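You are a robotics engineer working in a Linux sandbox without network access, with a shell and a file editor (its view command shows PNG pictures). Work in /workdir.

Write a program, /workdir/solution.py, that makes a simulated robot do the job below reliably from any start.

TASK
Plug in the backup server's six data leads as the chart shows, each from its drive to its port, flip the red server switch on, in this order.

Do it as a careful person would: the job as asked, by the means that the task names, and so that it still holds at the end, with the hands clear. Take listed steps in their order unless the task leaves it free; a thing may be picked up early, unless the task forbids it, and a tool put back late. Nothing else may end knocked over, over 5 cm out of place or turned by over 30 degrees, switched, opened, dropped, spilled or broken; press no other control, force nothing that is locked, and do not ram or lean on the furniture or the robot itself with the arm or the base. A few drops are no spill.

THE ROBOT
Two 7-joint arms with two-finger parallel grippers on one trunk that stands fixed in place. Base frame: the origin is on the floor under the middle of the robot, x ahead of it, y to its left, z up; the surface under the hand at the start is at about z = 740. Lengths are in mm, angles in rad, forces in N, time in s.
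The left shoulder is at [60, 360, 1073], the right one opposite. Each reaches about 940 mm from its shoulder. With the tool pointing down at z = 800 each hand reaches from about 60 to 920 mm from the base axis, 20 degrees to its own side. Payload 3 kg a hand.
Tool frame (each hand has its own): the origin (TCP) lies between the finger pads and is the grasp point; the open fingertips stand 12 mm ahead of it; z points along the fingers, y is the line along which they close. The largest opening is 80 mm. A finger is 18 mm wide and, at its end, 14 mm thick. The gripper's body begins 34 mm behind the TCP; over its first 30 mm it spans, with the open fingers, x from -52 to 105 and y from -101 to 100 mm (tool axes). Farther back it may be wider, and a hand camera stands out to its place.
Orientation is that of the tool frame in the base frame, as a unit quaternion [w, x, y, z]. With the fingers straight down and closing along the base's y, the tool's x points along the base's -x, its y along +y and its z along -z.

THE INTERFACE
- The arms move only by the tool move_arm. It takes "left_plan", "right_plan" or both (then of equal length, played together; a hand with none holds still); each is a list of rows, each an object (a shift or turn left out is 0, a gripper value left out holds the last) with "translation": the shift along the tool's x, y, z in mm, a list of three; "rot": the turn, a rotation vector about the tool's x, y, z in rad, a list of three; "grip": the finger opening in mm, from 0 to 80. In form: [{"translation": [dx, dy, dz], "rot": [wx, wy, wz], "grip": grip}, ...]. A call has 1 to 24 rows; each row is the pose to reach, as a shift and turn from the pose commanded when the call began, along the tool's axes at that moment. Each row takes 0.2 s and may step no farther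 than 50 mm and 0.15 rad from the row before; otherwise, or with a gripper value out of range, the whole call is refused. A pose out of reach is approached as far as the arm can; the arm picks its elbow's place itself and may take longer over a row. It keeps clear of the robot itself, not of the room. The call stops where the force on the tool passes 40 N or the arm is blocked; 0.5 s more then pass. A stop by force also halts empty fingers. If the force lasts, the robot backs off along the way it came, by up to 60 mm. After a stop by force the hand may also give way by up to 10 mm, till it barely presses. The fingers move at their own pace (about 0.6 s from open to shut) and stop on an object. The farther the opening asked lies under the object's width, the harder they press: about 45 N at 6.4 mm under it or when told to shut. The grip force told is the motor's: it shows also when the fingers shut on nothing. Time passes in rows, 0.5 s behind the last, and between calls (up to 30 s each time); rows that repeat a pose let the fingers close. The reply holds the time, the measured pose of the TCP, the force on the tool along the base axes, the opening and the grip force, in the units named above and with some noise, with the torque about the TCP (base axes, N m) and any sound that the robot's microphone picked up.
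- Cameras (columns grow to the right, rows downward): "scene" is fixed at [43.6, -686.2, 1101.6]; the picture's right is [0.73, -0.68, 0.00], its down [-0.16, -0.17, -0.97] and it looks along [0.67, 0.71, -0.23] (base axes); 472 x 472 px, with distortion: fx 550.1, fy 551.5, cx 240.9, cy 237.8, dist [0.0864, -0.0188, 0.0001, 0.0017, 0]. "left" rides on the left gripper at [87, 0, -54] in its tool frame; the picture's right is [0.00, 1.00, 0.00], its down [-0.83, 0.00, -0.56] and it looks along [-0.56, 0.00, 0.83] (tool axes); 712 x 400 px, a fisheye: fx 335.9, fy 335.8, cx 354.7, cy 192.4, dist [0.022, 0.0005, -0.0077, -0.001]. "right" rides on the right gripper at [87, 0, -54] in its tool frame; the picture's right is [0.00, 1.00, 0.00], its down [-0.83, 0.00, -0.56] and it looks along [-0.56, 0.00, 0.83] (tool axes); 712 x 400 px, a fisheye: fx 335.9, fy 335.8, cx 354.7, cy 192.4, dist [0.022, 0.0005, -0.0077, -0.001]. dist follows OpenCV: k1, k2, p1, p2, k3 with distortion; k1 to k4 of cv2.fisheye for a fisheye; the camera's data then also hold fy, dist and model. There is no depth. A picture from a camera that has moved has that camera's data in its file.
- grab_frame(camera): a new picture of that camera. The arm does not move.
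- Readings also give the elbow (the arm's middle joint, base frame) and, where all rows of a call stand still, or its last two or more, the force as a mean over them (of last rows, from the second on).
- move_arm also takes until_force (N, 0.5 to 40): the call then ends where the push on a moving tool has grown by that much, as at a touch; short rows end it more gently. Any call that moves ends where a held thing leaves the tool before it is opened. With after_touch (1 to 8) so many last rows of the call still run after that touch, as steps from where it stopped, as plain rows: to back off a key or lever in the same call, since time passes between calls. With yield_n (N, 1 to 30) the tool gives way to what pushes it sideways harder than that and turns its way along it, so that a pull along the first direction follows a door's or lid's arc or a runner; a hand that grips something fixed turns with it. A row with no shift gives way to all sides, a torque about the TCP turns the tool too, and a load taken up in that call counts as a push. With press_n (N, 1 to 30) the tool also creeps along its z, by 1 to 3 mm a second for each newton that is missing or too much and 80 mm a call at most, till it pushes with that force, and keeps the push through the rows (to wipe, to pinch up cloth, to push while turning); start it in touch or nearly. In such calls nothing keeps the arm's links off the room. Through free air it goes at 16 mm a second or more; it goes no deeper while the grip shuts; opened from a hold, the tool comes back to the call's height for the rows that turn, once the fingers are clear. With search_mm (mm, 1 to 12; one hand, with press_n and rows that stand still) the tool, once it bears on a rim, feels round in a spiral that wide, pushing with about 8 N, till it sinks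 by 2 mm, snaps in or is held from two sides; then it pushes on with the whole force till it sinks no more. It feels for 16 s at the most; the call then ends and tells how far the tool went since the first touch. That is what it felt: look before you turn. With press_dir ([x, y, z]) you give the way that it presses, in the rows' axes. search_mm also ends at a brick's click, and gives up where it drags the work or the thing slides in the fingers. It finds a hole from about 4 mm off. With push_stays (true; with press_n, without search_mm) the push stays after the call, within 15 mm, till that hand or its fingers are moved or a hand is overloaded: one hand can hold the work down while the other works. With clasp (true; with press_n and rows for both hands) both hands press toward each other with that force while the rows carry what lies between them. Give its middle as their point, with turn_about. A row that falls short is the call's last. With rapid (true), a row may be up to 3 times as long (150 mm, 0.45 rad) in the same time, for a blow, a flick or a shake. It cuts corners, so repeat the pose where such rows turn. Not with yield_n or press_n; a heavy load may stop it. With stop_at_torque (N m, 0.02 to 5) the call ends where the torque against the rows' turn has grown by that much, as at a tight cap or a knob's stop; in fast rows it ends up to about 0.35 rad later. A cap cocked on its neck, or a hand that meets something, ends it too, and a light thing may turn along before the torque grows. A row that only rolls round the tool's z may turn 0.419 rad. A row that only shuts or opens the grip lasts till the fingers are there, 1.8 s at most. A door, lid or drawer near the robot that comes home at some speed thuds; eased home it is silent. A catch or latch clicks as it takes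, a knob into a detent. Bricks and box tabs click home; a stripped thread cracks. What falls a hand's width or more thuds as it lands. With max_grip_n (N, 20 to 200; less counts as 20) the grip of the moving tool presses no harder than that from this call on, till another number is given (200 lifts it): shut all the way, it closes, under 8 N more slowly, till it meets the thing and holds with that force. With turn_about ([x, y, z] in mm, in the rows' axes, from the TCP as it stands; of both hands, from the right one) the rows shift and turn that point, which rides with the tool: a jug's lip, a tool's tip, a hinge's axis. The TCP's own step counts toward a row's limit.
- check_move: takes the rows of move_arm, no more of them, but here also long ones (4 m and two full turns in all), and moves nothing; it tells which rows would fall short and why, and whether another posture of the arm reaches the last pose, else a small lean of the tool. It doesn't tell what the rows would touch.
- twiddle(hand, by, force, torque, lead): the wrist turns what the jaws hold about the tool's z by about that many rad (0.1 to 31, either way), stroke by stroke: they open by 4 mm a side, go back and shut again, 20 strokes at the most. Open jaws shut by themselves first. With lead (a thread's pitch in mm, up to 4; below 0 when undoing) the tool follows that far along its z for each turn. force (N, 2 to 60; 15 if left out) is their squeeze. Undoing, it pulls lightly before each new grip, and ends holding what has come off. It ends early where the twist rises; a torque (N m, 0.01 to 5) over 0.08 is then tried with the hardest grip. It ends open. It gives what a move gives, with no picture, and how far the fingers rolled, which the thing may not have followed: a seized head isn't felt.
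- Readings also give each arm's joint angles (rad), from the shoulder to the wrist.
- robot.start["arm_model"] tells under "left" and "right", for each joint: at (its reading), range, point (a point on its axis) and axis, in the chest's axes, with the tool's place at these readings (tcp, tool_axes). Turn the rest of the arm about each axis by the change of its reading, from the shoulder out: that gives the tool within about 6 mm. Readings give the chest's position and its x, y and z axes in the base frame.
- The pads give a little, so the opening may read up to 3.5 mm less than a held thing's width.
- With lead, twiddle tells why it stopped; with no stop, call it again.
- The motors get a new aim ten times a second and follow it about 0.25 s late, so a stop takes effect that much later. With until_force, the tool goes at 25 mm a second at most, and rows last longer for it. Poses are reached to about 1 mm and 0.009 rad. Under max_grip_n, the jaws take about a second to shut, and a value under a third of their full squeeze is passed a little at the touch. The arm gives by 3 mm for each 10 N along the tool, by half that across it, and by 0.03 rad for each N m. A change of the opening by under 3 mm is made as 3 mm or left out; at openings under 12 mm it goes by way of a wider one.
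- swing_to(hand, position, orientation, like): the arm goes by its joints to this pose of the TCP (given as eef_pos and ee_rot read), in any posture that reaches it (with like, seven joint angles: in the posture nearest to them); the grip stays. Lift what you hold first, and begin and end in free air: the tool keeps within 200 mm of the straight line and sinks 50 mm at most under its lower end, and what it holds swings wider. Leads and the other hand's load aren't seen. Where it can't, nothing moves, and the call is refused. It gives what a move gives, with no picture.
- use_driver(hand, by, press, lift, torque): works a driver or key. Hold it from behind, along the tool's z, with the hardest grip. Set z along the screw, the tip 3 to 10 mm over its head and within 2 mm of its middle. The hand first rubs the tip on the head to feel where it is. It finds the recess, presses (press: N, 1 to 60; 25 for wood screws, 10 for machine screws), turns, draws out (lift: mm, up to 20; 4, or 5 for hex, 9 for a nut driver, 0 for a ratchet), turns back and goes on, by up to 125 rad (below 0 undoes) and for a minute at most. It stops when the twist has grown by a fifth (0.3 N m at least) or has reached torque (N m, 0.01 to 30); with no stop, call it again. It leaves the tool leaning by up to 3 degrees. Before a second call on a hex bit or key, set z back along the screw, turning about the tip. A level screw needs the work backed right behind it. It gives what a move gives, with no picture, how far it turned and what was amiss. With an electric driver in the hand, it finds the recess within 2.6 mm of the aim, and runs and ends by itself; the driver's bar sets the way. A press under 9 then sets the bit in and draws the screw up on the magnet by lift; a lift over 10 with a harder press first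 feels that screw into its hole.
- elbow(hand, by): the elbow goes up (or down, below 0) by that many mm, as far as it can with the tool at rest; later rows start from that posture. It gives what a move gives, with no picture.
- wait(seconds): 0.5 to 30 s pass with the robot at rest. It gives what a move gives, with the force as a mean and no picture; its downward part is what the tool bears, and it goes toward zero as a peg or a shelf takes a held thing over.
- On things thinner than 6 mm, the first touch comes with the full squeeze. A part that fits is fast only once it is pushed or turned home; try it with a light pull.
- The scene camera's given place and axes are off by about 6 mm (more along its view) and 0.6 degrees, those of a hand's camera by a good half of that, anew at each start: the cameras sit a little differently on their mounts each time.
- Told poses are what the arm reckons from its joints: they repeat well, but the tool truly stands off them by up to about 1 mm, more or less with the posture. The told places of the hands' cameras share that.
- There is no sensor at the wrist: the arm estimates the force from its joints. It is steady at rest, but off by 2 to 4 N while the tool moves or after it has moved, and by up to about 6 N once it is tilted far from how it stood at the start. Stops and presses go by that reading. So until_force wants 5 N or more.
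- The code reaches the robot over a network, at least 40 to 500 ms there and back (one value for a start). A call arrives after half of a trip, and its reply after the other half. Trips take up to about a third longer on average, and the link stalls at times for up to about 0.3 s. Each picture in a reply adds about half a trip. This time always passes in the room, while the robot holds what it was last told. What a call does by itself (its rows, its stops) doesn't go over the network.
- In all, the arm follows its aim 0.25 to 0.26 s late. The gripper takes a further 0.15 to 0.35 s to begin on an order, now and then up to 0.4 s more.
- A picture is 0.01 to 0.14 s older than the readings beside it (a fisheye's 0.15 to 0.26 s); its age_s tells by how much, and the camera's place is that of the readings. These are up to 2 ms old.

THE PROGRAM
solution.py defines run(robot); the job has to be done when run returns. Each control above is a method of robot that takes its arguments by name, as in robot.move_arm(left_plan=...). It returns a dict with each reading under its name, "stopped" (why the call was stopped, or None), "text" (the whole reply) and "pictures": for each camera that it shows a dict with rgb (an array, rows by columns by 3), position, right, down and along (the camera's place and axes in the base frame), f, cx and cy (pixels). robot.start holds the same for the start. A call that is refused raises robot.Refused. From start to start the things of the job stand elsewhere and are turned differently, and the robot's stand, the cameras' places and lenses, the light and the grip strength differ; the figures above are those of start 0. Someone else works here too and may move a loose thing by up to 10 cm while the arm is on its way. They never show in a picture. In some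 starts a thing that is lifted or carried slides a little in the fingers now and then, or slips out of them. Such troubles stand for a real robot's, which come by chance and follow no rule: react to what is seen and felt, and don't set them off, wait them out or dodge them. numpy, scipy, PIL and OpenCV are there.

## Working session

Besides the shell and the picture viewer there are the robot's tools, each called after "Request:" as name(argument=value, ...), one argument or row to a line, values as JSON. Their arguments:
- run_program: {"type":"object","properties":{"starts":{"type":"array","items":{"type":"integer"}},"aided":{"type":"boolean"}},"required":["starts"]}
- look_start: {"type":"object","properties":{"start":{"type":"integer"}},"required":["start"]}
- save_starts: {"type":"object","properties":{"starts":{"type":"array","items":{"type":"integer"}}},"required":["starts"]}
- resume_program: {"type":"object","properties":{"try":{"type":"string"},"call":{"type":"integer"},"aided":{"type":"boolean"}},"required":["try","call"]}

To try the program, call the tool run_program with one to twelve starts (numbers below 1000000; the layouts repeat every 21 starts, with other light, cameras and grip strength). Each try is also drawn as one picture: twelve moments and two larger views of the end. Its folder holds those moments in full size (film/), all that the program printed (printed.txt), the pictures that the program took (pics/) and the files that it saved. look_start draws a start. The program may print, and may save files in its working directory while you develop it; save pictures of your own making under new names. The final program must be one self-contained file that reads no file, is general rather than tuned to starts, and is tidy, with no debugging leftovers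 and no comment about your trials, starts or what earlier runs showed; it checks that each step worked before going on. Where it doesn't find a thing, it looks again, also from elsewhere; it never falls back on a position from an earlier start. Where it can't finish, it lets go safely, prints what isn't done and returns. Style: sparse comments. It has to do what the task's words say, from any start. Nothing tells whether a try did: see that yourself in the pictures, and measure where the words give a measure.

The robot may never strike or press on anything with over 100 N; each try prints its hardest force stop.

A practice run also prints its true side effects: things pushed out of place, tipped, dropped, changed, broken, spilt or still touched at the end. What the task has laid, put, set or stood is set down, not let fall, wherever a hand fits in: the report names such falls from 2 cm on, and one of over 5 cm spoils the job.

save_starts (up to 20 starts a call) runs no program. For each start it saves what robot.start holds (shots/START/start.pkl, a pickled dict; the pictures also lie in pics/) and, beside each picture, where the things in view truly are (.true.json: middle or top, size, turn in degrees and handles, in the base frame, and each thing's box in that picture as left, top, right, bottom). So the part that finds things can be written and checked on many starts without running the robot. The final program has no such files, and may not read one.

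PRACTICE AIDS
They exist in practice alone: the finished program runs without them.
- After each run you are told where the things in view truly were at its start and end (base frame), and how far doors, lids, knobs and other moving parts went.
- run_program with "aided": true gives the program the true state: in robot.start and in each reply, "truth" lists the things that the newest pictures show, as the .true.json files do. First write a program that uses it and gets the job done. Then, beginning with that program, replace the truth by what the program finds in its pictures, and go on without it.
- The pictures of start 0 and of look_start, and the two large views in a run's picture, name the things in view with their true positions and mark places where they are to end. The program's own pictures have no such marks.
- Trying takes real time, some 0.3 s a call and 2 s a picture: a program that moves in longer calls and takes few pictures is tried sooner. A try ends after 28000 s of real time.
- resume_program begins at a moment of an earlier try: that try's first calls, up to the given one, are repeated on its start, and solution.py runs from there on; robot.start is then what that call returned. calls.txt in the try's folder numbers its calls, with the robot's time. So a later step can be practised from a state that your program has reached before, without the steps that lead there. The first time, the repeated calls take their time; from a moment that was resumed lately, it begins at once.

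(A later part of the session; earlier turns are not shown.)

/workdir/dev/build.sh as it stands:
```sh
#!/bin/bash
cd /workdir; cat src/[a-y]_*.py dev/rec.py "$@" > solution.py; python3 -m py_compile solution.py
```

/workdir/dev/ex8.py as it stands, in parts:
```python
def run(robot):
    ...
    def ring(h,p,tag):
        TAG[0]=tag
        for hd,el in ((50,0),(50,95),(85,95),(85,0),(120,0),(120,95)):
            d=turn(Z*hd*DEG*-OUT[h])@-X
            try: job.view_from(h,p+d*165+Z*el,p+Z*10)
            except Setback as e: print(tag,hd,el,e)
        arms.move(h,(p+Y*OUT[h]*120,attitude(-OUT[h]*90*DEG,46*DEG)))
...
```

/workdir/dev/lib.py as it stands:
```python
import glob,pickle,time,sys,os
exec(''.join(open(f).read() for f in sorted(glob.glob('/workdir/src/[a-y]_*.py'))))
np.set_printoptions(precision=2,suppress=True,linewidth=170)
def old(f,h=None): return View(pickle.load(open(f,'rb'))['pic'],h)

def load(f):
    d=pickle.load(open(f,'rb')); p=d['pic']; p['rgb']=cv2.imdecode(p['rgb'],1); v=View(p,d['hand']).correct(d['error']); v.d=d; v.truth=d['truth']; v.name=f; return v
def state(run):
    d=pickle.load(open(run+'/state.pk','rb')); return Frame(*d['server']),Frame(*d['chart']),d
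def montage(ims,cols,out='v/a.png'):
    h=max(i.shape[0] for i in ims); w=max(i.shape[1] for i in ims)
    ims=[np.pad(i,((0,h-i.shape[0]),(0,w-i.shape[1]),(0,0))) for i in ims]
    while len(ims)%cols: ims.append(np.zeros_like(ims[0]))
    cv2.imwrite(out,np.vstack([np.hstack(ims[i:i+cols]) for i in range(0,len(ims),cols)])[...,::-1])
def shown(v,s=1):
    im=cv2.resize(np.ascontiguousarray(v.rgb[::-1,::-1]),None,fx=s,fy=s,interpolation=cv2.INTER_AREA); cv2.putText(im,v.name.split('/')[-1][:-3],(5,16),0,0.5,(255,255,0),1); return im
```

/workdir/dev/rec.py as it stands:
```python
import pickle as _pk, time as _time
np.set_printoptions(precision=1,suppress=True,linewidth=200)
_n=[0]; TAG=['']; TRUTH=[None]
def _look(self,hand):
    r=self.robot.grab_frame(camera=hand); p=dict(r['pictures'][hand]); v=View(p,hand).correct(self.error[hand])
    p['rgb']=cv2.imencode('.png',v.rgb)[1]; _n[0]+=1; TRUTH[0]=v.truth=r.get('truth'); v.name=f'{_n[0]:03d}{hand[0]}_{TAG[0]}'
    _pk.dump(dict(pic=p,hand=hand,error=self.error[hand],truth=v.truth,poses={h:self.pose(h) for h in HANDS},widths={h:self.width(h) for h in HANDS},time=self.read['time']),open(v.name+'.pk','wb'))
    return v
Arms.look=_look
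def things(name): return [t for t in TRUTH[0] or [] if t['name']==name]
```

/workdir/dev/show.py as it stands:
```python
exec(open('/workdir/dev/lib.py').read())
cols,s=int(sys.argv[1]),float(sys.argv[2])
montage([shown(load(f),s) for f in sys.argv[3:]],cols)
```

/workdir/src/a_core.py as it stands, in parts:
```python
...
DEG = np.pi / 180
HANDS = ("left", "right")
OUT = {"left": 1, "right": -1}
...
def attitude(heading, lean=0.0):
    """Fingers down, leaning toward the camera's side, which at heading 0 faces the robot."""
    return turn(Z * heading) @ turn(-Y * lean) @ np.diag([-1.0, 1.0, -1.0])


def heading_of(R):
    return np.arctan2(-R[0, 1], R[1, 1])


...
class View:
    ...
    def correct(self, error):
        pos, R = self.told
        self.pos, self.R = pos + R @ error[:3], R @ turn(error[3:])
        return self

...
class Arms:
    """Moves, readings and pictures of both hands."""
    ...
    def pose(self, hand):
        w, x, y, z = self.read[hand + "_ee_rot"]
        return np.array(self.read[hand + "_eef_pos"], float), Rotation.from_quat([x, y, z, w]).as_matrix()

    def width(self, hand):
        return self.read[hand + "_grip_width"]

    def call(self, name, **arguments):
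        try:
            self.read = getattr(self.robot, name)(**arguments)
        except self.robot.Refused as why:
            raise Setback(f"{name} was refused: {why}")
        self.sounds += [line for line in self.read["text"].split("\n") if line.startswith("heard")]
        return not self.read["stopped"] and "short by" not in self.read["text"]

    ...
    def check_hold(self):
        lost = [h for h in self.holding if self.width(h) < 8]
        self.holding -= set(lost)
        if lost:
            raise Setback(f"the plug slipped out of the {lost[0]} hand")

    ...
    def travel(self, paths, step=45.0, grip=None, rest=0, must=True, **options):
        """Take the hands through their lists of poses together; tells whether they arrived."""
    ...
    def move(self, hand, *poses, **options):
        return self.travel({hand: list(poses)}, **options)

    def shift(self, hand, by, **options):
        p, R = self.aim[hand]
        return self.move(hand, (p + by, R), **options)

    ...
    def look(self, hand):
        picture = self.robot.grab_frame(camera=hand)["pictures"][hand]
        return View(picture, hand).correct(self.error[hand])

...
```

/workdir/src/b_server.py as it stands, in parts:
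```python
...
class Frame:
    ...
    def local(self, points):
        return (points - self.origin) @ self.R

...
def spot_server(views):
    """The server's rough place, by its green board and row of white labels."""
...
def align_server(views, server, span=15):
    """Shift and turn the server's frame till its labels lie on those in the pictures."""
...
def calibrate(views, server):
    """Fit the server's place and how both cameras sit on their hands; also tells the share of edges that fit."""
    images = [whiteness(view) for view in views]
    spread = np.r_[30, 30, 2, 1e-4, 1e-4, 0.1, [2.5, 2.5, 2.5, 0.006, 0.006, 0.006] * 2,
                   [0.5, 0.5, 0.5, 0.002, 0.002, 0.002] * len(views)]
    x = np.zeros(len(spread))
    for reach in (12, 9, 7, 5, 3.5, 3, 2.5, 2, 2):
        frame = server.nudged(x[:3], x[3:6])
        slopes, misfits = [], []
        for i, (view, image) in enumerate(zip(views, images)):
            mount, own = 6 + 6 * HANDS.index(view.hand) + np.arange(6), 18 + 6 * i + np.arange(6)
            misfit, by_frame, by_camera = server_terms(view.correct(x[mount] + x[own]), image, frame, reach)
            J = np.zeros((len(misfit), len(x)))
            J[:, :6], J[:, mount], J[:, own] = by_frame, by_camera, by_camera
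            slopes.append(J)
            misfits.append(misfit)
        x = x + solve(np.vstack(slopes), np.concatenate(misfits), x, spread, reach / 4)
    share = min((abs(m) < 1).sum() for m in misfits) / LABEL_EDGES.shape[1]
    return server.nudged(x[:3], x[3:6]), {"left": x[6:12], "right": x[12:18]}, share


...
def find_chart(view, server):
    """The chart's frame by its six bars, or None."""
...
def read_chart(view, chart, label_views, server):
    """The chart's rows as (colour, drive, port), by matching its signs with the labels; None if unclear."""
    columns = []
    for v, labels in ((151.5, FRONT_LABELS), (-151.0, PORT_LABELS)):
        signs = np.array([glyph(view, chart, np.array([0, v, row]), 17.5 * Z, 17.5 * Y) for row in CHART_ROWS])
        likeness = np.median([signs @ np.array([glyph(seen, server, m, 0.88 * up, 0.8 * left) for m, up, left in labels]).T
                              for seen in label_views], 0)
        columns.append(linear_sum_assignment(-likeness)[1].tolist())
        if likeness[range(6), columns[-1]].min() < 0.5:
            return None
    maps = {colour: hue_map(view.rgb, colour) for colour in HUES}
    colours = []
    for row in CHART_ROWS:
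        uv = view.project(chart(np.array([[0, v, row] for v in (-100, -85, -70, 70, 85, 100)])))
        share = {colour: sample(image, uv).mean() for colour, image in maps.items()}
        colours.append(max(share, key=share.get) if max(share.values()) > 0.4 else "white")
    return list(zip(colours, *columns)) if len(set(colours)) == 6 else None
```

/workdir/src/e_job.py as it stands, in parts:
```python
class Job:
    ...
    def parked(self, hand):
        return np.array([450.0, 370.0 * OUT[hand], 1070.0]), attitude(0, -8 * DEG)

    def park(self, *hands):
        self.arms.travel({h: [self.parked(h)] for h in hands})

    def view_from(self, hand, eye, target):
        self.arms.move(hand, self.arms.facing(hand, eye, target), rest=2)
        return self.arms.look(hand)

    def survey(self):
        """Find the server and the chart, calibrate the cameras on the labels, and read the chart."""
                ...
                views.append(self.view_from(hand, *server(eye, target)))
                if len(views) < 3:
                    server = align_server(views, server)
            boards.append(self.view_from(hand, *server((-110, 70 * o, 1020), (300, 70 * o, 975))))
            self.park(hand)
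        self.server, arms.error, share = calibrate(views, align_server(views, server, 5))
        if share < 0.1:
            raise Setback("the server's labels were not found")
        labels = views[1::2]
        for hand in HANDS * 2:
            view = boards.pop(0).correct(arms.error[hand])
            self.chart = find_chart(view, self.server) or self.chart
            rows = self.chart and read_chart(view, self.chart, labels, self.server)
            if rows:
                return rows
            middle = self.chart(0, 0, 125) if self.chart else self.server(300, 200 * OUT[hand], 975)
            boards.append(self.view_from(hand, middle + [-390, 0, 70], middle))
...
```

View /workdir/v/a.png

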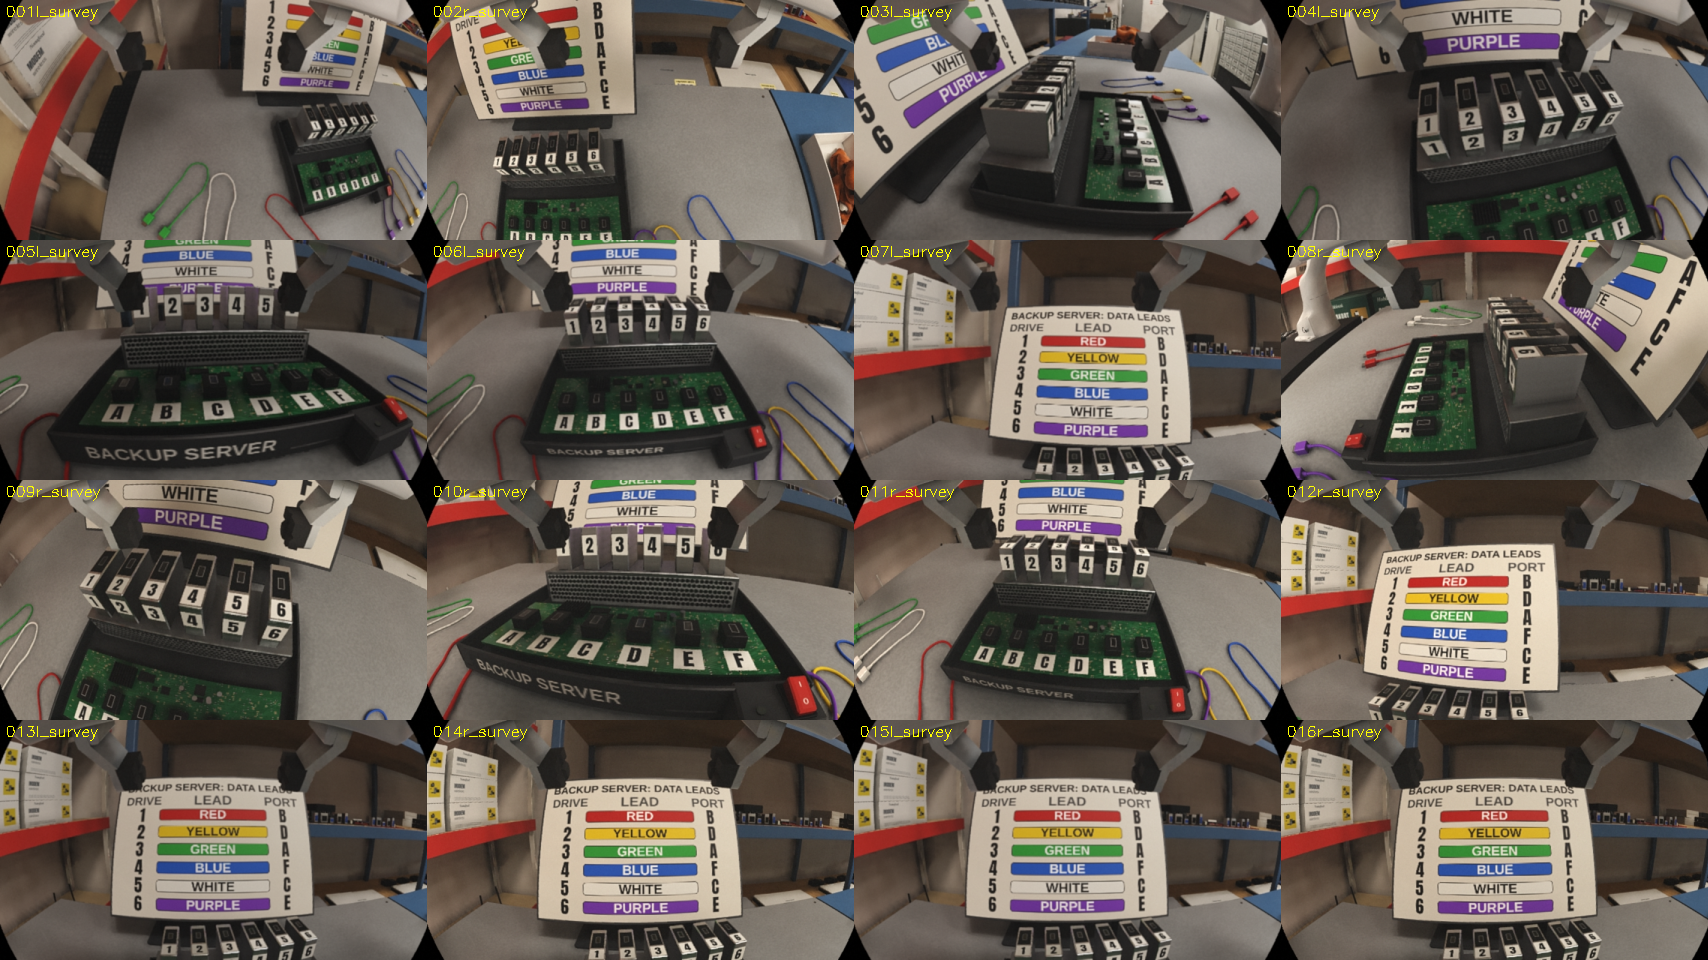

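```bash
cd /workdir; python3 - <<'E'
import re
s=open('src/b_server.py').read()
s=s.replace("likeness = np.median([","likeness = np.max([").replace("""for m, up, left in labels]).T
                              for seen""","""for m, up, left in labels]).T
                           for seen""")
open('src/b_server.py','w').write(s)
s=open('src/e_job.py').read()
s=s.replace("labels = views[1::2]","labels = views[2:4] + views[6:]")
open('src/e_job.py','w').write(s)
E
cat > dev/t2.py <<'E'
exec(open('/workdir/dev/lib.py').read())
for run in sorted(glob.glob('runs/017_*')):
    V=[load(f) for f in sorted(glob.glob(run+'/*.pk'))]
    s=spot_server(V[:2]); views=V[2:6]+V[7:11]
    s=align_server(views[:1],s); s=align_server(views[:2],s)
    s,e,sh=calibrate(views,align_server(views,s,5))
    print(run,s.origin,round(s.yaw/DEG,1),round(sh,2),e['left']*[1,1,1,1e3,1e3,1e3],e['right']*[1,1,1,1e3,1e3,1e3])
    for v in (V[6],V[11],V[12]):
        v.correct(e[v.hand]); c=find_chart(v,s)
        r=c and read_chart(v,c,views[2:4]+views[6:],s)
        print('   ',c and (s.local(c.origin),round((c.yaw-s.yaw)/DEG,1)),r and ''.join(f'{a[0]}{b+1}{"ABCDEF"[p]} ' for a,b,p in r))
E
python3 dev/t2.py
```

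```text
runs/017_start1 [618.83  13.33  -0.55] 6.6 0.52 [-1.3  -2.63 -8.87 -2.68 -0.86 -5.95] [-1.29 -0.97 -1.94 -2.74  0.7   3.55]
    (array([245.16,  26.21, 850.28]), np.float64(-5.2)) r1B y2D g3A b4F w5C p6E 
    (array([243.21,  26.75, 851.2 ]), np.float64(-5.1)) r1B y2D g3A b4F w5C p6E 
    (array([244.63,  26.21, 851.03]), np.float64(-5.4)) r1B y2D g3A b4F w5C p6E 
runs/017_start10 [621.52 -85.89   0.81] 3.9 0.6 [-2.21 -2.91  2.3  -7.02  4.43 -4.16] [ 2.06  1.14 -3.31 -3.38  2.65  5.59]
    (array([235.83, -22.99, 850.79]), np.float64(-0.7)) r1B y2D g3A b4F w5C p6E 
    (array([233.73, -23.26, 850.02]), np.float64(-0.5)) r1B y2D g3A b4F w5C p6E 
    (array([233.89, -23.84, 850.1 ]), np.float64(-0.4)) r1B y2D g3A b4F w5C p6E 
runs/017_start12 [558.93 -55.75   0.05] -4.6 0.77 [-1.08  0.02 -0.39 -5.85 -3.33 -3.14] [-1.43 -2.16 -0.33 -8.14 -1.05 -1.74]
    (array([222.22,  90.94, 850.89]), np.float64(6.3)) r1B y2D g3A b4F w5C p6E 
    (array([223.39,  90.12, 850.21]), np.float64(6.9)) r1B y2D g3A b4F w5C p6E 
    (array([222.46,  90.87, 850.99]), np.float64(6.4)) r1B y2D g3A b4F w5C p6E 
runs/017_start13 [669.18 -69.22   0.42] -2.1 0.8 [ 1.22  1.45  4.67 -3.81  3.63 -1.99] [ 1.36 -1.63 -6.19 -4.47 -3.13  6.82]
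    (array([238.65, -23.62, 850.79]), np.float64(-1.8)) r1B y2D g3A b4F w5C p6E 
    (array([239.57, -23.91, 849.58]), np.float64(-1.5)) r1B y2D g3A b4F w5C p6E 
    (array([238.37, -22.69, 850.26]), np.float64(-2.1)) r1B y2D g3A b4F w5C p6E 
runs/017_start5 [621.75 -66.3   -0.21] -1.8 0.5 [ 0.92  1.62 -0.31 -6.62 -4.24  1.76] [-0.54  1.39 -2.68 -2.46 -3.64 -4.64]
    (array([236.79, -43.72, 849.59]), np.float64(1.9)) r1B y2D g3A b4F w5C p6E 
    (array([233.71, -44.23, 850.01]), np.float64(2.1)) r1B y2D g3A b4F w5C p6E 
    (array([235.98, -43.79, 849.61]), np.float64(2.1)) r1B y2D g3A b4F w5C p6E 
runs/017_start9 [655.85 -77.69  -0.47] -14.1 0.68 [-1.92 -2.32  0.15  0.61  2.67 -0.78] [ 5.51  0.37 -3.85 -0.18 -3.42 -4.18]
    (array([251.68,  78.04, 850.73]), np.float64(13.1)) r1B y2D g3A b4F w5C p6E 
    (array([250.17,  76.03, 851.28]), np.float64(14.2)) r1B y2D g3A b4F w5C p6E 
    (array([250.92,  77.28, 851.01]), np.float64(13.4)) r1B y2D g3A b4F w5C p6E 
```

```bash
cd /workdir; sed -i 's/\[2.5, 2.5, 2.5, 0.006, 0.006, 0.006\] \* 2/[2.5, 2.5, 4.5, 0.006, 0.006, 0.006] * 2/' src/b_server.py; dev/build.sh dev/ex8.py
```

```text
(no output)
```

Request:
run_program(
  starts=[1,5,9,12],
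  aided=true,
)

```text
start 1: the program crashed; ended at 36 s after 28 calls; force stops 0; side effects: none; picture: runs/018_start1/film.png
truly, at the start (base frame, mm): red data lead middle [530.0, 175.0, 743.0]; red plug middle [429.0, 140.0, 746.0], turned -63.0 degrees; red plug middle [450.0, 97.0, 746.0], turned -63.0 degrees; yellow data lead middle [556.0, -221.0, 743.0]; yellow plug middle [448.0, -236.0, 746.0], turned -70.0 degrees; yellow plug middle [464.0, -281.0, 746.0], turned -70.0 degrees; green data lead middle [609.0, 414.0, 743.0]; green plug middle [535.0, 494.0, 746.0], turned -125.0 degrees; green plug middle [507.0, 455.0, 746.0], turned -125.0 degrees; blue data lead middle [622.0, -302.0, 743.0]; blue plug middle [516.0, -333.0, 746.0], turned -61.0 degrees; blue plug middle [539.0, -375.0, 746.0], turned -61.0 degrees; white data lead middle [576.0, 336.0, 743.0]; white plug middle [473.0, 375.0, 746.0], turned -97.0 degrees; white plug middle [468.0, 327.0, 746.0], turned -97.0 degrees; purple data lead middle [544.0, -151.0, 744.0]
truly, at the end (base frame, mm): red data lead middle [530.0, 175.0, 743.0]; red plug middle [429.0, 140.0, 746.0], turned -63.0 degrees; red plug middle [450.0, 97.0, 746.0], turned -63.0 degrees; yellow data lead middle [556.0, -221.0, 743.0]; yellow plug middle [448.0, -236.0, 746.0], turned -70.0 degrees; yellow plug middle [464.0, -281.0, 746.0], turned -70.0 degrees; green data lead middle [609.0, 414.0, 743.0]; green plug middle [535.0, 494.0, 746.0], turned -125.0 degrees; green plug middle [507.0, 455.0, 746.0], turned -125.0 degrees; blue data lead middle [622.0, -302.0, 743.0]; blue plug middle [516.0, -333.0, 746.0], turned -61.0 degrees; blue plug middle [539.0, -375.0, 746.0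], turned -61.0 degrees; white data lead middle [576.0, 336.0, 743.0]; white plug middle [473.0, 375.0, 746.0], turned -97.0 degrees; white plug middle [468.0, 327.0, 746.0], turned -97.0 degrees; purple data lead middle [544.0, -151.0, 744.0]
server [618.7  13.4   0.5] 6.6 chart [244.7  26.7 850.4] 1.2 [('r', 0, 1), ('y', 1, 3), ('g', 2, 0), ('b', 3, 5), ('w', 4, 2), ('p', 5, 4)] 34 12
Traceback (most recent call last):
  File "solution.py", line 542, in run
    arms.move(A,(c+Z*80,R),grip=36,rest=2); TAG[0]='hover'; arms.look(A)
    ~~~~~~~~~^^^^^^^^^^^^^^^^^^^^^^^^^^^^^
  File "solution.py", line 200, in move
    return self.travel({hand: list(poses)}, **options)
           ~~~~~~~~~~~^^^^^^^^^^^^^^^^^^^^^^^^^^^^^^^^
  File "solution.py", line 195, in travel
    raise Setback(f"a move ended early: {self.read['stopped'] or 'out of reach'}")
<run_path>.Setback: a move ended early: stopped in row 6 (left hand): the arm was blocked (forearm on something outside); the commanded pose is now the measured one

start 5: the program crashed; ended at 99 s after 67 calls; force stops 0; side effects: nas white lead a is still touched; nas white lead b is still touched; picture: runs/018_start5/film.png
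truly, at the start (base frame, mm): red data lead middle [542.0, 169.0, 743.0]; red plug middle [435.0, 154.0, 746.0], turned -73.0 degrees; red plug middle [449.0, 108.0, 746.0], turned -73.0 degrees; yellow data lead middle [535.0, -308.0, 743.0]; yellow plug middle [434.0, -275.0, 746.0], turned -53.0 degrees; yellow plug middle [463.0, -314.0, 746.0], turned -53.0 degrees; green data lead middle [598.0, 365.0, 743.0]; green plug middle [516.0, 437.0, 746.0], turned -119.0 degrees; green plug middle [493.0, 395.0, 746.0], turned -119.0 degrees; blue data lead middle [686.0, -485.0, 743.0]; blue plug middle [576.0, -485.0, 746.0], turned -77.0 degrees; blue plug middle [587.0, -532.0, 746.0], turned -77.0 degrees; white data lead middle [578.0, 243.0, 743.0]; white plug middle [474.0, 209.0, 746.0], turned -59.0 degrees; white plug middle [498.0, 168.0, 746.0], turned -59.0 degrees; purple data lead middle [675.0, -284.0, 743.0]
truly, at the end (base frame, mm): red data lead middle [476.0, 227.0, 743.0]; red plug middle [423.0, 148.0, 746.0], turned -16.0 degrees; red plug middle [446.0, 111.0, 746.0], turned -25.0 degrees; yellow data lead middle [535.0, -308.0, 743.0]; yellow plug middle [434.0, -275.0, 746.0], turned -53.0 degrees; yellow plug middle [463.0, -314.0, 746.0], turned -53.0 degrees; green data lead middle [598.0, 365.0, 743.0]; green plug middle [516.0, 437.0, 746.0], turned -119.0 degrees; green plug middle [493.0, 395.0, 746.0], turned -119.0 degrees; blue data lead middle [686.0, -485.0, 743.0]; blue plug middle [576.0, -485.0, 746.0], turned -77.0 degrees; blue plug middle [587.0, -532.0, 746.0], turned -77.0 degrees; white data lead middle [442.0, -29.0, 1127.0]; white plug middle [396.0, 80.0, 1179.0], turned 179.0 degrees; white plug middle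 [396.0, -52.0, 1000.0], turned -3.0 degrees; purple data lead middle [675.0, -284.0, 743.0]
server [621.8 -66.5  -0.4] -1.7 chart [236.6 -43.8 849.8] 0.3 [('r', 0, 1), ('y', 1, 3), ('g', 2, 0), ('b', 3, 5), ('w', 4, 2), ('p', 5, 4)] 36 12
bg1 50 0 a move ended early: out of reach
hang1 50 0 a move ended early: out of reach
pre1 [395.0, 1.0, 926.0] -5.0 3 [905.0, 947.0]
around1 [395.0, 2.0, 926.0] -5.0 3 [905.0, 947.0]
width 16.3
held1 [394.0, 2.0, 926.0] -5.0 2 [905.0, 947.0]
Traceback (most recent call last):
  File "solution.py", line 562, in run
    arms.travel({A:[(np.array([x0,110*OUT[A],1090]),attitude(out(A),30*DEG)),(np.array([x0,0,940]),attitude(out(A),70*DEG))],
    ~~~~~~~~~~~^^^^^^^^^^^^^^^^^^^^^^^^^^^^^^^^^^^^^^^^^^^^^^^^^^^^^^^^^^^^^^^^^^^^^^^^^^^^^^^^^^^^^^^^^^^^^^^^^^^^^^^^^^^^^^
  File "solution.py", line 195, in travel
    raise Setback(f"a move ended early: {self.read['stopped'] or 'out of reach'}")
<run_path>.Setback: a move ended early: stopped in row 6 (left hand): the arm was blocked; the commanded pose is now the measured one

start 9: the program crashed; ended at 61 s after 45 calls; force stops 0; side effects: nas white lead a is still touched; picture: runs/018_start9/film.png
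truly, at the start (base frame, mm): red data lead middle [595.0, 103.0, 743.0]; red plug middle [488.0, 120.0, 746.0], turned -89.0 degrees; red plug middle [489.0, 72.0, 746.0], turned -89.0 degrees; yellow data lead middle [572.0, -307.0, 743.0]; yellow plug middle [483.0, -261.0, 746.0], turned -59.0 degrees; yellow plug middle [508.0, -302.0, 746.0], turned -59.0 degrees; green data lead middle [723.0, 321.0, 743.0]; green plug middle [625.0, 369.0, 746.0], turned -104.0 degrees; green plug middle [614.0, 322.0, 746.0], turned -104.0 degrees; blue data lead middle [724.0, -519.0, 743.0]; blue plug middle [624.0, -476.0, 746.0], turned -101.0 degrees; blue plug middle [615.0, -523.0, 746.0], turned -101.0 degrees; white data lead middle [635.0, 247.0, 743.0]; white plug middle [526.0, 234.0, 746.0], turned -71.0 degrees; white plug middle [542.0, 189.0, 746.0], turned -71.0 degrees; purple data lead middle [742.0, -316.0, 743.0]
truly, at the end (base frame, mm): red data lead middle [595.0, 103.0, 743.0]; red plug middle [488.0, 120.0, 746.0], turned -89.0 degrees; red plug middle [489.0, 72.0, 746.0], turned -89.0 degrees; yellow data lead middle [572.0, -307.0, 743.0]; yellow plug middle [483.0, -261.0, 746.0], turned -59.0 degrees; yellow plug middle [508.0, -302.0, 746.0], turned -59.0 degrees; green data lead middle [723.0, 321.0, 743.0]; green plug middle [625.0, 369.0, 746.0], turned -104.0 degrees; green plug middle [614.0, 322.0, 746.0], turned -104.0 degrees; blue data lead middle [724.0, -519.0, 743.0]; blue plug middle [624.0, -476.0, 746.0], turned -101.0 degrees; blue plug middle [615.0, -523.0, 746.0], turned -101.0 degrees; white data lead middle [478.0, 229.0, 1039.0]; white plug middle [415.0, 208.0, 1192.0], turned -71.0 degrees; white plug middle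 [491.0, 200.0, 850.0], turned 99.0 degrees; purple data lead middle [742.0, -316.0, 743.0]
server [655.9 -77.4  -0.2] -14.1 chart [251.2  77.7 850.8] -0.8 [('r', 0, 1), ('y', 1, 3), ('g', 2, 0), ('b', 3, 5), ('w', 4, 2), ('p', 5, 4)] 34 12
bg1 50 0 a move ended early: out of reach
Traceback (most recent call last):
  File "solution.py", line 553, in run
    arms.move(A,(c+[-60,0,200],R),([x0,200,1280],R),(np.array([x0,65,1280]),attitude(-90*DEG)),step=30) if 0 else arms.move(A,(c+[-60,0,200],R),(np.array([x0,200,1280]),R),(np.array([x0,65,1280]),attitude(-90*DEG)),step=30)
                                                                                                                  ~~~~~~~~~^^^^^^^^^^^^^^^^^^^^^^^^^^^^^^^^^^^^^^^^^^^^^^^^^^^^^^^^^^^^^^^^^^^^^^^^^^^^^^^^^^^^^^^^^^^^^^^^^^^^
  File "solution.py", line 200, in move
    return self.travel({hand: list(poses)}, **options)
           ~~~~~~~~~~~^^^^^^^^^^^^^^^^^^^^^^^^^^^^^^^^
  File "solution.py", line 195, in travel
    raise Setback(f"a move ended early: {self.read['stopped'] or 'out of reach'}")
<run_path>.Setback: a move ended early: stopped in row 17 (left hand): the arm was blocked (forearm on something outside); the commanded pose is now the measured one

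start 12: the program crashed; ended at 45 s after 30 calls; force stops 0; side effects: none; picture: runs/018_start12/film.png
truly, at the start (base frame, mm): red data lead middle [678.0, 156.0, 743.0]; red plug middle [594.0, 225.0, 746.0], turned -117.0 degrees; red plug middle [572.0, 183.0, 746.0], turned -117.0 degrees; yellow data lead middle [577.0, -340.0, 743.0]; yellow plug middle [464.0, -339.0, 746.0], turned -57.0 degrees; yellow plug middle [490.0, -379.0, 746.0], turned -57.0 degrees; green data lead middle [516.0, 353.0, 743.0]; green plug middle [431.0, 421.0, 746.0], turned -112.0 degrees; green plug middle [409.0, 378.0, 746.0], turned -116.0 degrees; blue data lead middle [508.0, -429.0, 743.0]; blue plug middle [398.0, -438.0, 746.0], turned -73.0 degrees; blue plug middle [413.0, -484.0, 746.0], turned -73.0 degrees; white data lead middle [563.0, 332.0, 744.0]; white plug middle [455.0, 317.0, 746.0], turned -69.0 degrees; white plug middle [471.0, 271.0, 746.0], turned -71.0 degrees; purple data lead middle [681.0, -300.0, 743.0]
truly, at the end (base frame, mm): red data lead middle [678.0, 156.0, 743.0]; red plug middle [594.0, 225.0, 746.0], turned -117.0 degrees; red plug middle [572.0, 183.0, 746.0], turned -117.0 degrees; yellow data lead middle [577.0, -340.0, 743.0]; yellow plug middle [464.0, -339.0, 746.0], turned -57.0 degrees; yellow plug middle [490.0, -379.0, 746.0], turned -57.0 degrees; green data lead middle [516.0, 353.0, 743.0]; green plug middle [431.0, 421.0, 746.0], turned -112.0 degrees; green plug middle [409.0, 378.0, 746.0], turned -116.0 degrees; blue data lead middle [508.0, -429.0, 743.0]; blue plug middle [398.0, -438.0, 746.0], turned -73.0 degrees; blue plug middle [413.0, -484.0, 746.0], turned -73.0 degrees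; white data lead middle [563.0, 332.0, 744.0]; white plug middle [455.0, 317.0, 746.0], turned -69.0 degrees; white plug middle [471.0, 271.0, 746.0], turned -71.0 degrees; purple data lead middle [681.0, -300.0, 743.0]
server [559.  -55.8   0. ] -4.5 chart [222.3  90.9 851.2] 1.7 [('r', 0, 1), ('y', 1, 3), ('g', 2, 0), ('b', 3, 5), ('w', 4, 2), ('p', 5, 4)] 39 12
Traceback (most recent call last):
  File "solution.py", line 543, in run
    arms.move(A,(c,R),step=20); arms.grip(A,0); arms.holding.add(A); TAG[0]='picked'; arms.look(A)
    ~~~~~~~~~^^^^^^^^^^^^^^^^^
  File "solution.py", line 200, in move
    return self.travel({hand: list(poses)}, **options)
           ~~~~~~~~~~~^^^^^^^^^^^^^^^^^^^^^^^^^^^^^^^^
  File "solution.py", line 195, in travel
    raise Setback(f"a move ended early: {self.read['stopped'] or 'out of reach'}")
<run_path>.Setback: a move ended early: stopped in row 4 (left hand): the arm was blocked (forearm on something outside); the commanded pose is now the measured one
```

```bash
cd /workdir; ls runs/018_start1/film | head -20; python3 -c "
import cv2,glob,numpy as np
ims=[]
for s in (1,9,12,5):
    fs=sorted(glob.glob(f'runs/018_start{s}/film/*')); print(s,[f.split('/')[-1] for f in fs[-3:]])
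    for f in fs[-2:]:
        im=cv2.imread(f); ims.append(cv2.resize(im,(640,480)))
cv2.imwrite('v/a.png',np.vstack([np.hstack(ims[i::2]) for i in range(2)])[:, :])
im=cv2.imread('v/a.png'); cv2.imwrite('v/a.png',cv2.resize(im,None,fx=.8,fy=.8))
"
```

```text
00_0s.png
01_7s.png
02_7s.png
03_12s.png
04_19s.png
05_19s.png
06_26s.png
07_26s.png
08_31s.png
09_36s.png
10_36s.png
11_36s.png
1 ['09_36s.png', '10_36s.png', '11_36s.png']
9 ['09_56s.png', '10_61s.png', '11_61s.png']
12 ['09_43s.png', '10_43s.png', '11_45s.png']
5 ['09_86s.png', '10_99s.png', '11_99s.png']
```

View /workdir/v/a.png

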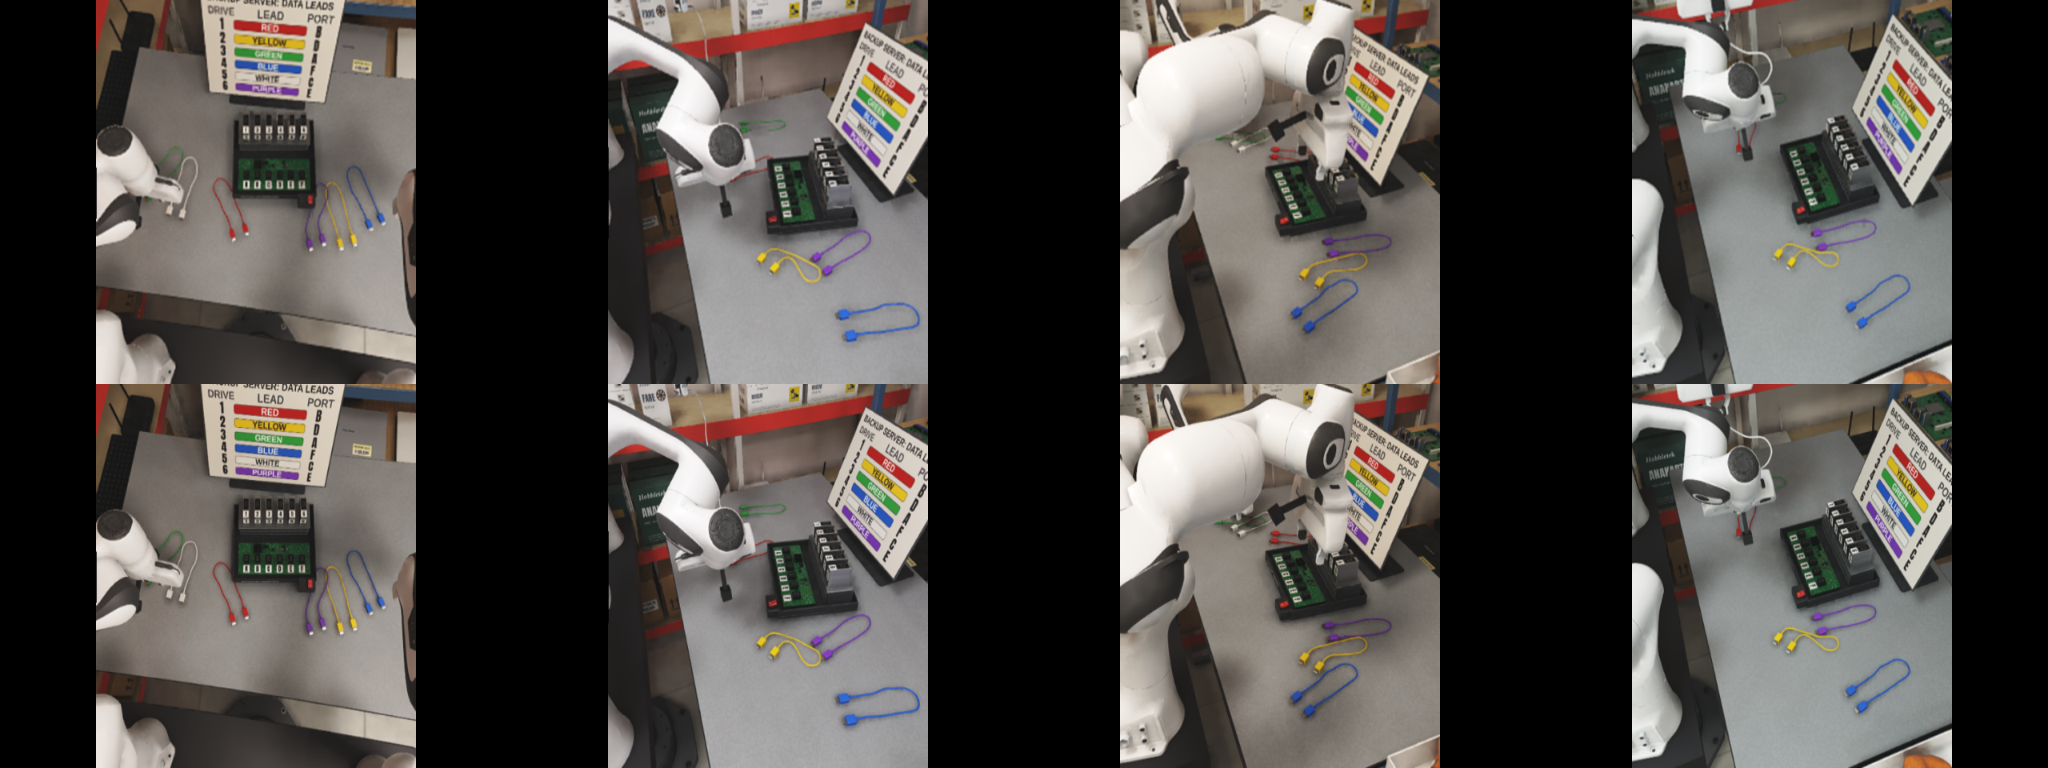

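```bash
cd /workdir; cat >> dev/rec.py <<'E'
_call=Arms.call; _log=open('log.txt','w',buffering=1)
def _logged(self,name,**a):
    try: return _call(self,name,**a)
    finally:
        r=self.read; hs=[h for h in HANDS if h+'_plan' in a or a.get('hand')==h] 
        extra=[l for l in r['text'].split('\n') if not l.startswith(('left_','right_','chest','time'))]
        for h in hs or ['']:
            if h:
                p,R=self.pose(h)
                _log.write(f"{r['time']:6.1f} {TAG[0]} {name[:5]} {h[0]} p{p.round().astype(int)} hd{heading_of(R)/DEG:.0f} ln{np.arccos(-R[2,2])/DEG:.0f} w{self.width(h)} F{np.round(r[h+'_wrist_force']).astype(int)} el{np.round(r[h+'_elbow']).astype(int)} q{np.round(r[h+'_joint angles'],1)} {' | '.join(extra)}\n")
            else: _log.write(f"{r['time']:6.1f} {TAG[0]} {name} {' | '.join(extra)}\n")
Arms.call=_logged
E
cat > dev/ex9.py <<'E'
def run(robot):
    job=Job(robot); arms=job.arms; TAG[0]='survey'
    print(robot.start['arm_model']['left']['range'])
    rows=job.survey()
    for eye,t in (([450,300,1150],[450,900,1200]),([450,300,1150],[900,800,1200])):
        try: job.view_from('left',np.array(eye,float),np.array(t,float)) if 0 else None
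        except Setback as e: print(e)
    arms.move('right',(np.array([420,-150,1150.]),attitude(90*DEG,75*DEG)),rest=2); arms.look('right')
    arms.move('right',(np.array([560,-50,1050.]),attitude(90*DEG,75*DEG)),rest=2); arms.look('right')
    arms.move('left',(np.array([470,370,835.]),attitude(0)),must=False)
    arms.look('right')
    arms.call('elbow',hand='left',by=200); arms.look('right')
E
dev/build.sh dev/ex9.py
```

```text
(no output)
```

Request:
run_program(
  starts=[1],
)

```text
start 1: the program ran to its end; ended at 42 s after 33 calls; force stops 0; side effects: none; picture: runs/019_start1/film.png
truly, at the start (base frame, mm): red data lead middle [530.0, 175.0, 743.0]; red plug middle [429.0, 140.0, 746.0], turned -63.0 degrees; red plug middle [450.0, 97.0, 746.0], turned -63.0 degrees; yellow data lead middle [556.0, -221.0, 743.0]; yellow plug middle [448.0, -236.0, 746.0], turned -70.0 degrees; yellow plug middle [464.0, -281.0, 746.0], turned -70.0 degrees; green data lead middle [609.0, 414.0, 743.0]; green plug middle [535.0, 494.0, 746.0], turned -125.0 degrees; green plug middle [507.0, 455.0, 746.0], turned -125.0 degrees; blue data lead middle [622.0, -302.0, 743.0]; blue plug middle [516.0, -333.0, 746.0], turned -61.0 degrees; blue plug middle [539.0, -375.0, 746.0], turned -61.0 degrees; white data lead middle [576.0, 336.0, 743.0]; white plug middle [473.0, 375.0, 746.0], turned -97.0 degrees; white plug middle [468.0, 327.0, 746.0], turned -97.0 degrees; purple data lead middle [544.0, -151.0, 744.0]
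truly, at the end (base frame, mm): red data lead middle [530.0, 175.0, 743.0]; red plug middle [429.0, 140.0, 746.0], turned -63.0 degrees; red plug middle [450.0, 97.0, 746.0], turned -63.0 degrees; yellow data lead middle [556.0, -221.0, 743.0]; yellow plug middle [448.0, -236.0, 746.0], turned -70.0 degrees; yellow plug middle [464.0, -281.0, 746.0], turned -70.0 degrees; green data lead middle [609.0, 414.0, 743.0]; green plug middle [535.0, 494.0, 746.0], turned -125.0 degrees; green plug middle [507.0, 455.0, 746.0], turned -125.0 degrees; blue data lead middle [622.0, -302.0, 743.0]; blue plug middle [516.0, -333.0, 746.0], turned -61.0 degrees; blue plug middle [539.0, -375.0, 746.0], turned -61.0 degrees; white data lead middle [576.0, 336.0, 743.0]; white plug middle [473.0, 375.0, 746.0], turned -97.0 degrees; white plug middle [468.0, 327.0, 746.0], turned -97.0 degrees; purple data lead middle [544.0, -151.0, 744.0]
[[-2.86234, 2.86234], [-1.72788, 1.72788], [-2.86234, 2.86234], [0.10472, 3.03687], [-2.86234, 2.86234], [-0.57596, 3.12414], [-3.64774, 2.07694]]
```

```bash
cd /workdir; cut -c1-220 runs/019_start1/log.txt; python3 dev/show.py 2 1 runs/019_start1/01[3-6]*.pk
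```

```text
   2.8 survey move_ l p[ 450  371 1070] hd-0 ln8 w80.0 F[1 0 0] el[  15  362 1396] q[ 0.  -0.4 -0.   2.5 -0.   1.2 -0. ] left joints allow a turn about the tool's z of: [4.538, -2.269] | right joints allow a turn about t
   2.8 survey move_ r p[ 450 -370 1070] hd0 ln8 w80.0 F[ 1 -2 -2] el[  13 -371 1396] q[ 0.1 -0.4 -0.1  2.5 -0.   1.2  0. ] left joints allow a turn about the tool's z of: [4.538, -2.269] | right joints allow a turn about
   6.0 survey move_ l p[671 178 925] hd-75 ln24 w80.0 F[-1 -1  0] el[ 252  328 1335] q[ 0.1  0.4  0.1  2.   0.6  0.6 -1.5] left joints allow a turn about the tool's z of: [3.142, -3.665]
   9.1 survey move_ l p[699  68 948] hd-4 ln1 w80.0 F[ 2 -1 -1] el[ 270  232 1288] q[ 0.6  0.6 -0.2  1.5  0.2  1.   0.3] left joints allow a turn about the tool's z of: [4.189, -2.094]
  11.3 survey move_ l p[569  34 861] hd0 ln32 w80.0 F[0 0 0] el[ 162  154 1305] q[ 1.4  0.6 -0.8  2.3 -0.1 -0.   0.9] left joints allow a turn about the tool's z of: [5.411, -2.269]
  12.7 survey move_ l p[548  16 937] hd2 ln18 w80.0 F[ 0 -1  1] el[ 153  226 1356] q[ 1.3  0.3 -0.6  2.2 -0.1  0.4  0.8] left joints allow a turn about the tool's z of: [4.712, -2.094]
  14.6 survey move_ l p[ 599   83 1051] hd7 ln49 w80.0 F[ 0 -1  2] el[ 115  269 1382] q[ 1.9  0.2 -1.4  2.3 -1.2  0.3  1.7] left joints allow a turn about the tool's z of: [5.411, -2.094]
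  17.1 survey move_ l p[ 449  370 1070] hd0 ln8 w80.0 F[1 0 1] el[  61  611 1282] q[ 1.3 -1.  -1.1  2.4 -0.7  1.5  0.6] left joints allow a turn about the tool's z of: [4.538, -1.92]
  20.5 survey move_ r p[ 707 -125  927] hd88 ln24 w80.0 F[ 1 -3 -1] el[ 288 -314 1303] q[ 0.1  0.5  0.1  1.7  0.5  0.8 -1.6] right joints allow a turn about the tool's z of: [3.84, -2.793]
  23.6 survey move_ r p[714 -18 948] hd18 ln1 w80.0 F[ 0 -2 -2] el[ 286 -211 1256] q[ 0.7  0.7 -0.2  1.3  0.2  1.1  0.1] right joints allow a turn about the tool's z of: [2.269, -4.014]
  25.5 survey move_ r p[577 -18 863] hd15 ln33 w80.0 F[ 0 -1 -2] el[ 191 -176 1309] q[ 1.1  0.5 -0.5  2.3  0.1 -0.1  0.4] right joints allow a turn about the tool's z of: [2.618, -5.236]
  27.0 survey move_ r p[553  -5 938] hd13 ln19 w80.0 F[-1 -2 -1] el[ 157 -225 1354] q[ 1.2  0.3 -0.6  2.2  0.1  0.4  0.4] right joints allow a turn about the tool's z of: [2.269, -4.363]
  28.9 survey move_ r p[ 618  -56 1053] hd8 ln49 w80.0 F[ 0  0 -1] el[ 111 -209 1358] q[ 1.8  0.4 -1.3  2.3 -0.4 -0.1  0.9] right joints allow a turn about the tool's z of: [2.618, -5.236]
  31.4 survey move_ r p[ 450 -370 1070] hd0 ln8 w80.0 F[ 1 -1  0] el[  27 -242 1376] q[ 2.3  0.5 -2.4  2.4  0.3  1.3 -0.3] right joints allow a turn about the tool's z of: [3.142, -3.491]
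  36.3 survey move_ r p[ 420 -150 1150] hd90 ln75 w80.0 F[ 2 -2 -4] el[ -11 -212 1355] q[ 2.4  0.7 -2.4  2.6  1.6  1.8 -2.1] right joints allow a turn about the tool's z of: [4.189, -1.396]
  38.4 survey move_ r p[ 560  -50 1050] hd90 ln75 w80.0 F[ 2 -2 -4] el[ 203 -404 1363] q[ 2.3 -0.3 -1.9  2.2  1.4  0.9 -2.3] right joints allow a turn about the tool's z of: [4.363, -2.793]
  40.4 survey move_ l p[465 372 889] hd0 ln3 w80.0 F[ 0 -1  0] el[ 110  617 1269] q[ 1.4 -0.9 -1.6  2.6 -1.1  1.1  0.8] left joints allow a turn about the tool's z of: [4.538, -1.92] | the left forearm leant on something
  42.2 survey elbow l p[465 372 889] hd0 ln3 w80.0 F[ 0 -1  0] el[ 123  436 1384] q[ 1.3 -0.2 -1.4  2.7 -0.4  0.6  0.3] left hand out of reach, approached as far as the arm can: row 1 | the left forearm leant on somethin
```

View /workdir/v/a.png

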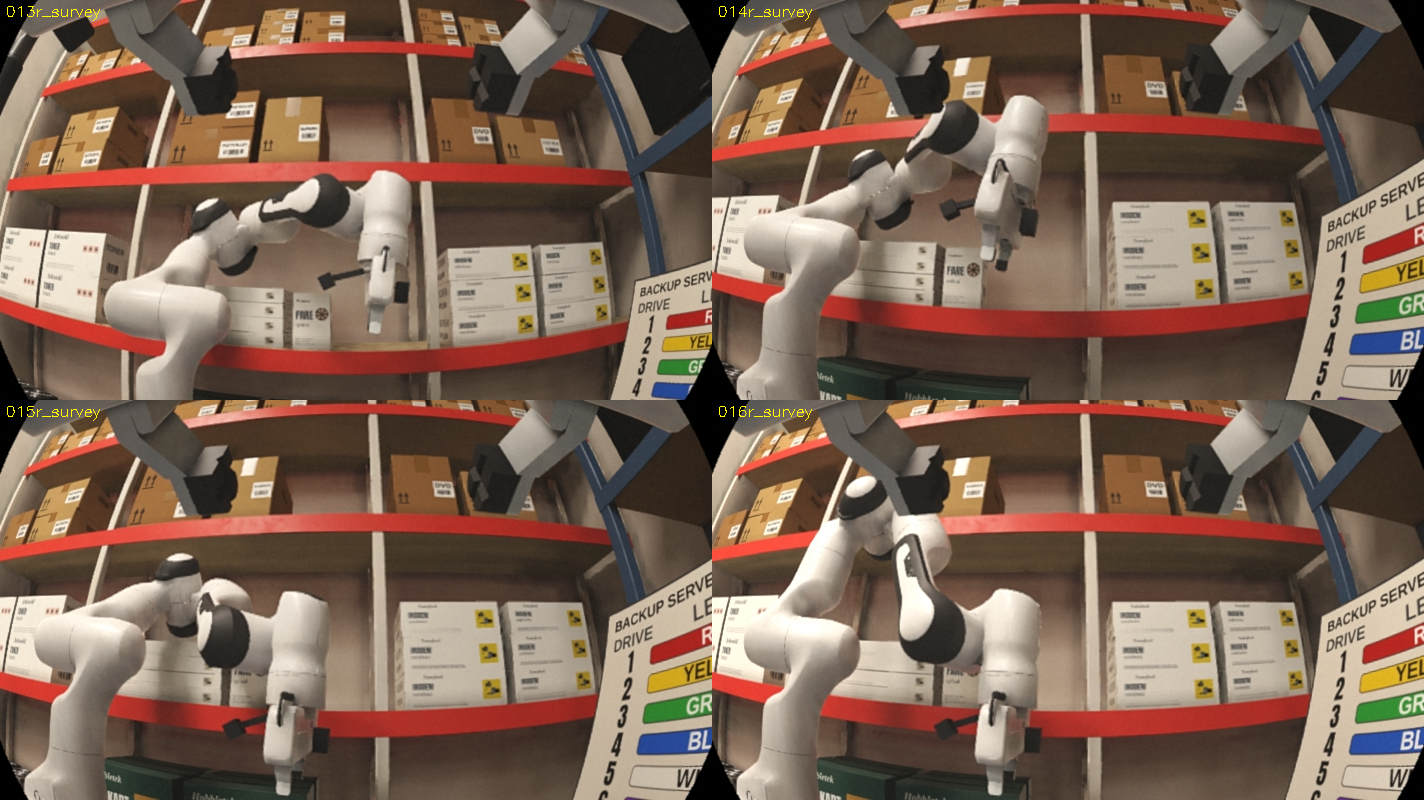

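```bash
cd /workdir; python3 - <<'E'
s=open('src/a_core.py').read()
s=s.replace('''    def shift(self, hand, by, **options):''','''    def swing(self, hand, pose, like):
        x, y, z, w = Rotation.from_matrix(pose[1]).as_quat()
        arrived = self.call("swing_to", hand=hand, position=pose[0].tolist(), orientation=[w, x, y, z], like=like)
        self.aim[hand] = pose if arrived else self.pose(hand)
        self.check_hold()

    def shift(self, hand, by, **options):''')
open('src/a_core.py','w').write(s)
s=open('src/e_job.py').read()
s=s.replace('''        self.arms.travel({h: [self.parked(h)] for h in hands})
''','''        for hand in hands:
            self.arms.swing(hand, self.parked(hand), [0, -0.3, 0, 2.4, 0, 1.2, 0])
''').replace("np.array([450.0, 370.0 * OUT[hand], 1070.0])","np.array([470.0, 350.0 * OUT[hand], 1070.0])")
open('src/e_job.py','w').write(s)
s=open('dev/rec.py').read()
s=s.replace("extra=[l for l in r['text'].split('\\n') if not l.startswith(('left_','right_','chest','time'))]","extra=[l for l in r['text'].split('\\n') if not l.startswith(('left_','right_','chest','time','left joints','right joints'))]")
open('dev/rec.py','w').write(s)
s=open('dev/ex8.py').read()
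s=s.replace("arms.move(A,(c+[-60,0,200],R),([x0,200,1280],R),(np.array([x0,65,1280]),attitude(-90*DEG)),step=30) if 0 else ","")
s=s.replace("((50,0),(50,95),(85,95),(85,0),(120,0),(120,95))","((60,0),(55,95),(85,95),(90,0),(120,0),(115,95))")
s=s.replace("def run(robot):","def run(robot):\n    try: go(robot)\n    except Setback as e: print('SETBACK',TAG[0],e)\ndef go(robot):")
open('dev/ex8.py','w').write(s)
E
dev/build.sh dev/ex8.py
```

```text
(no output)
```

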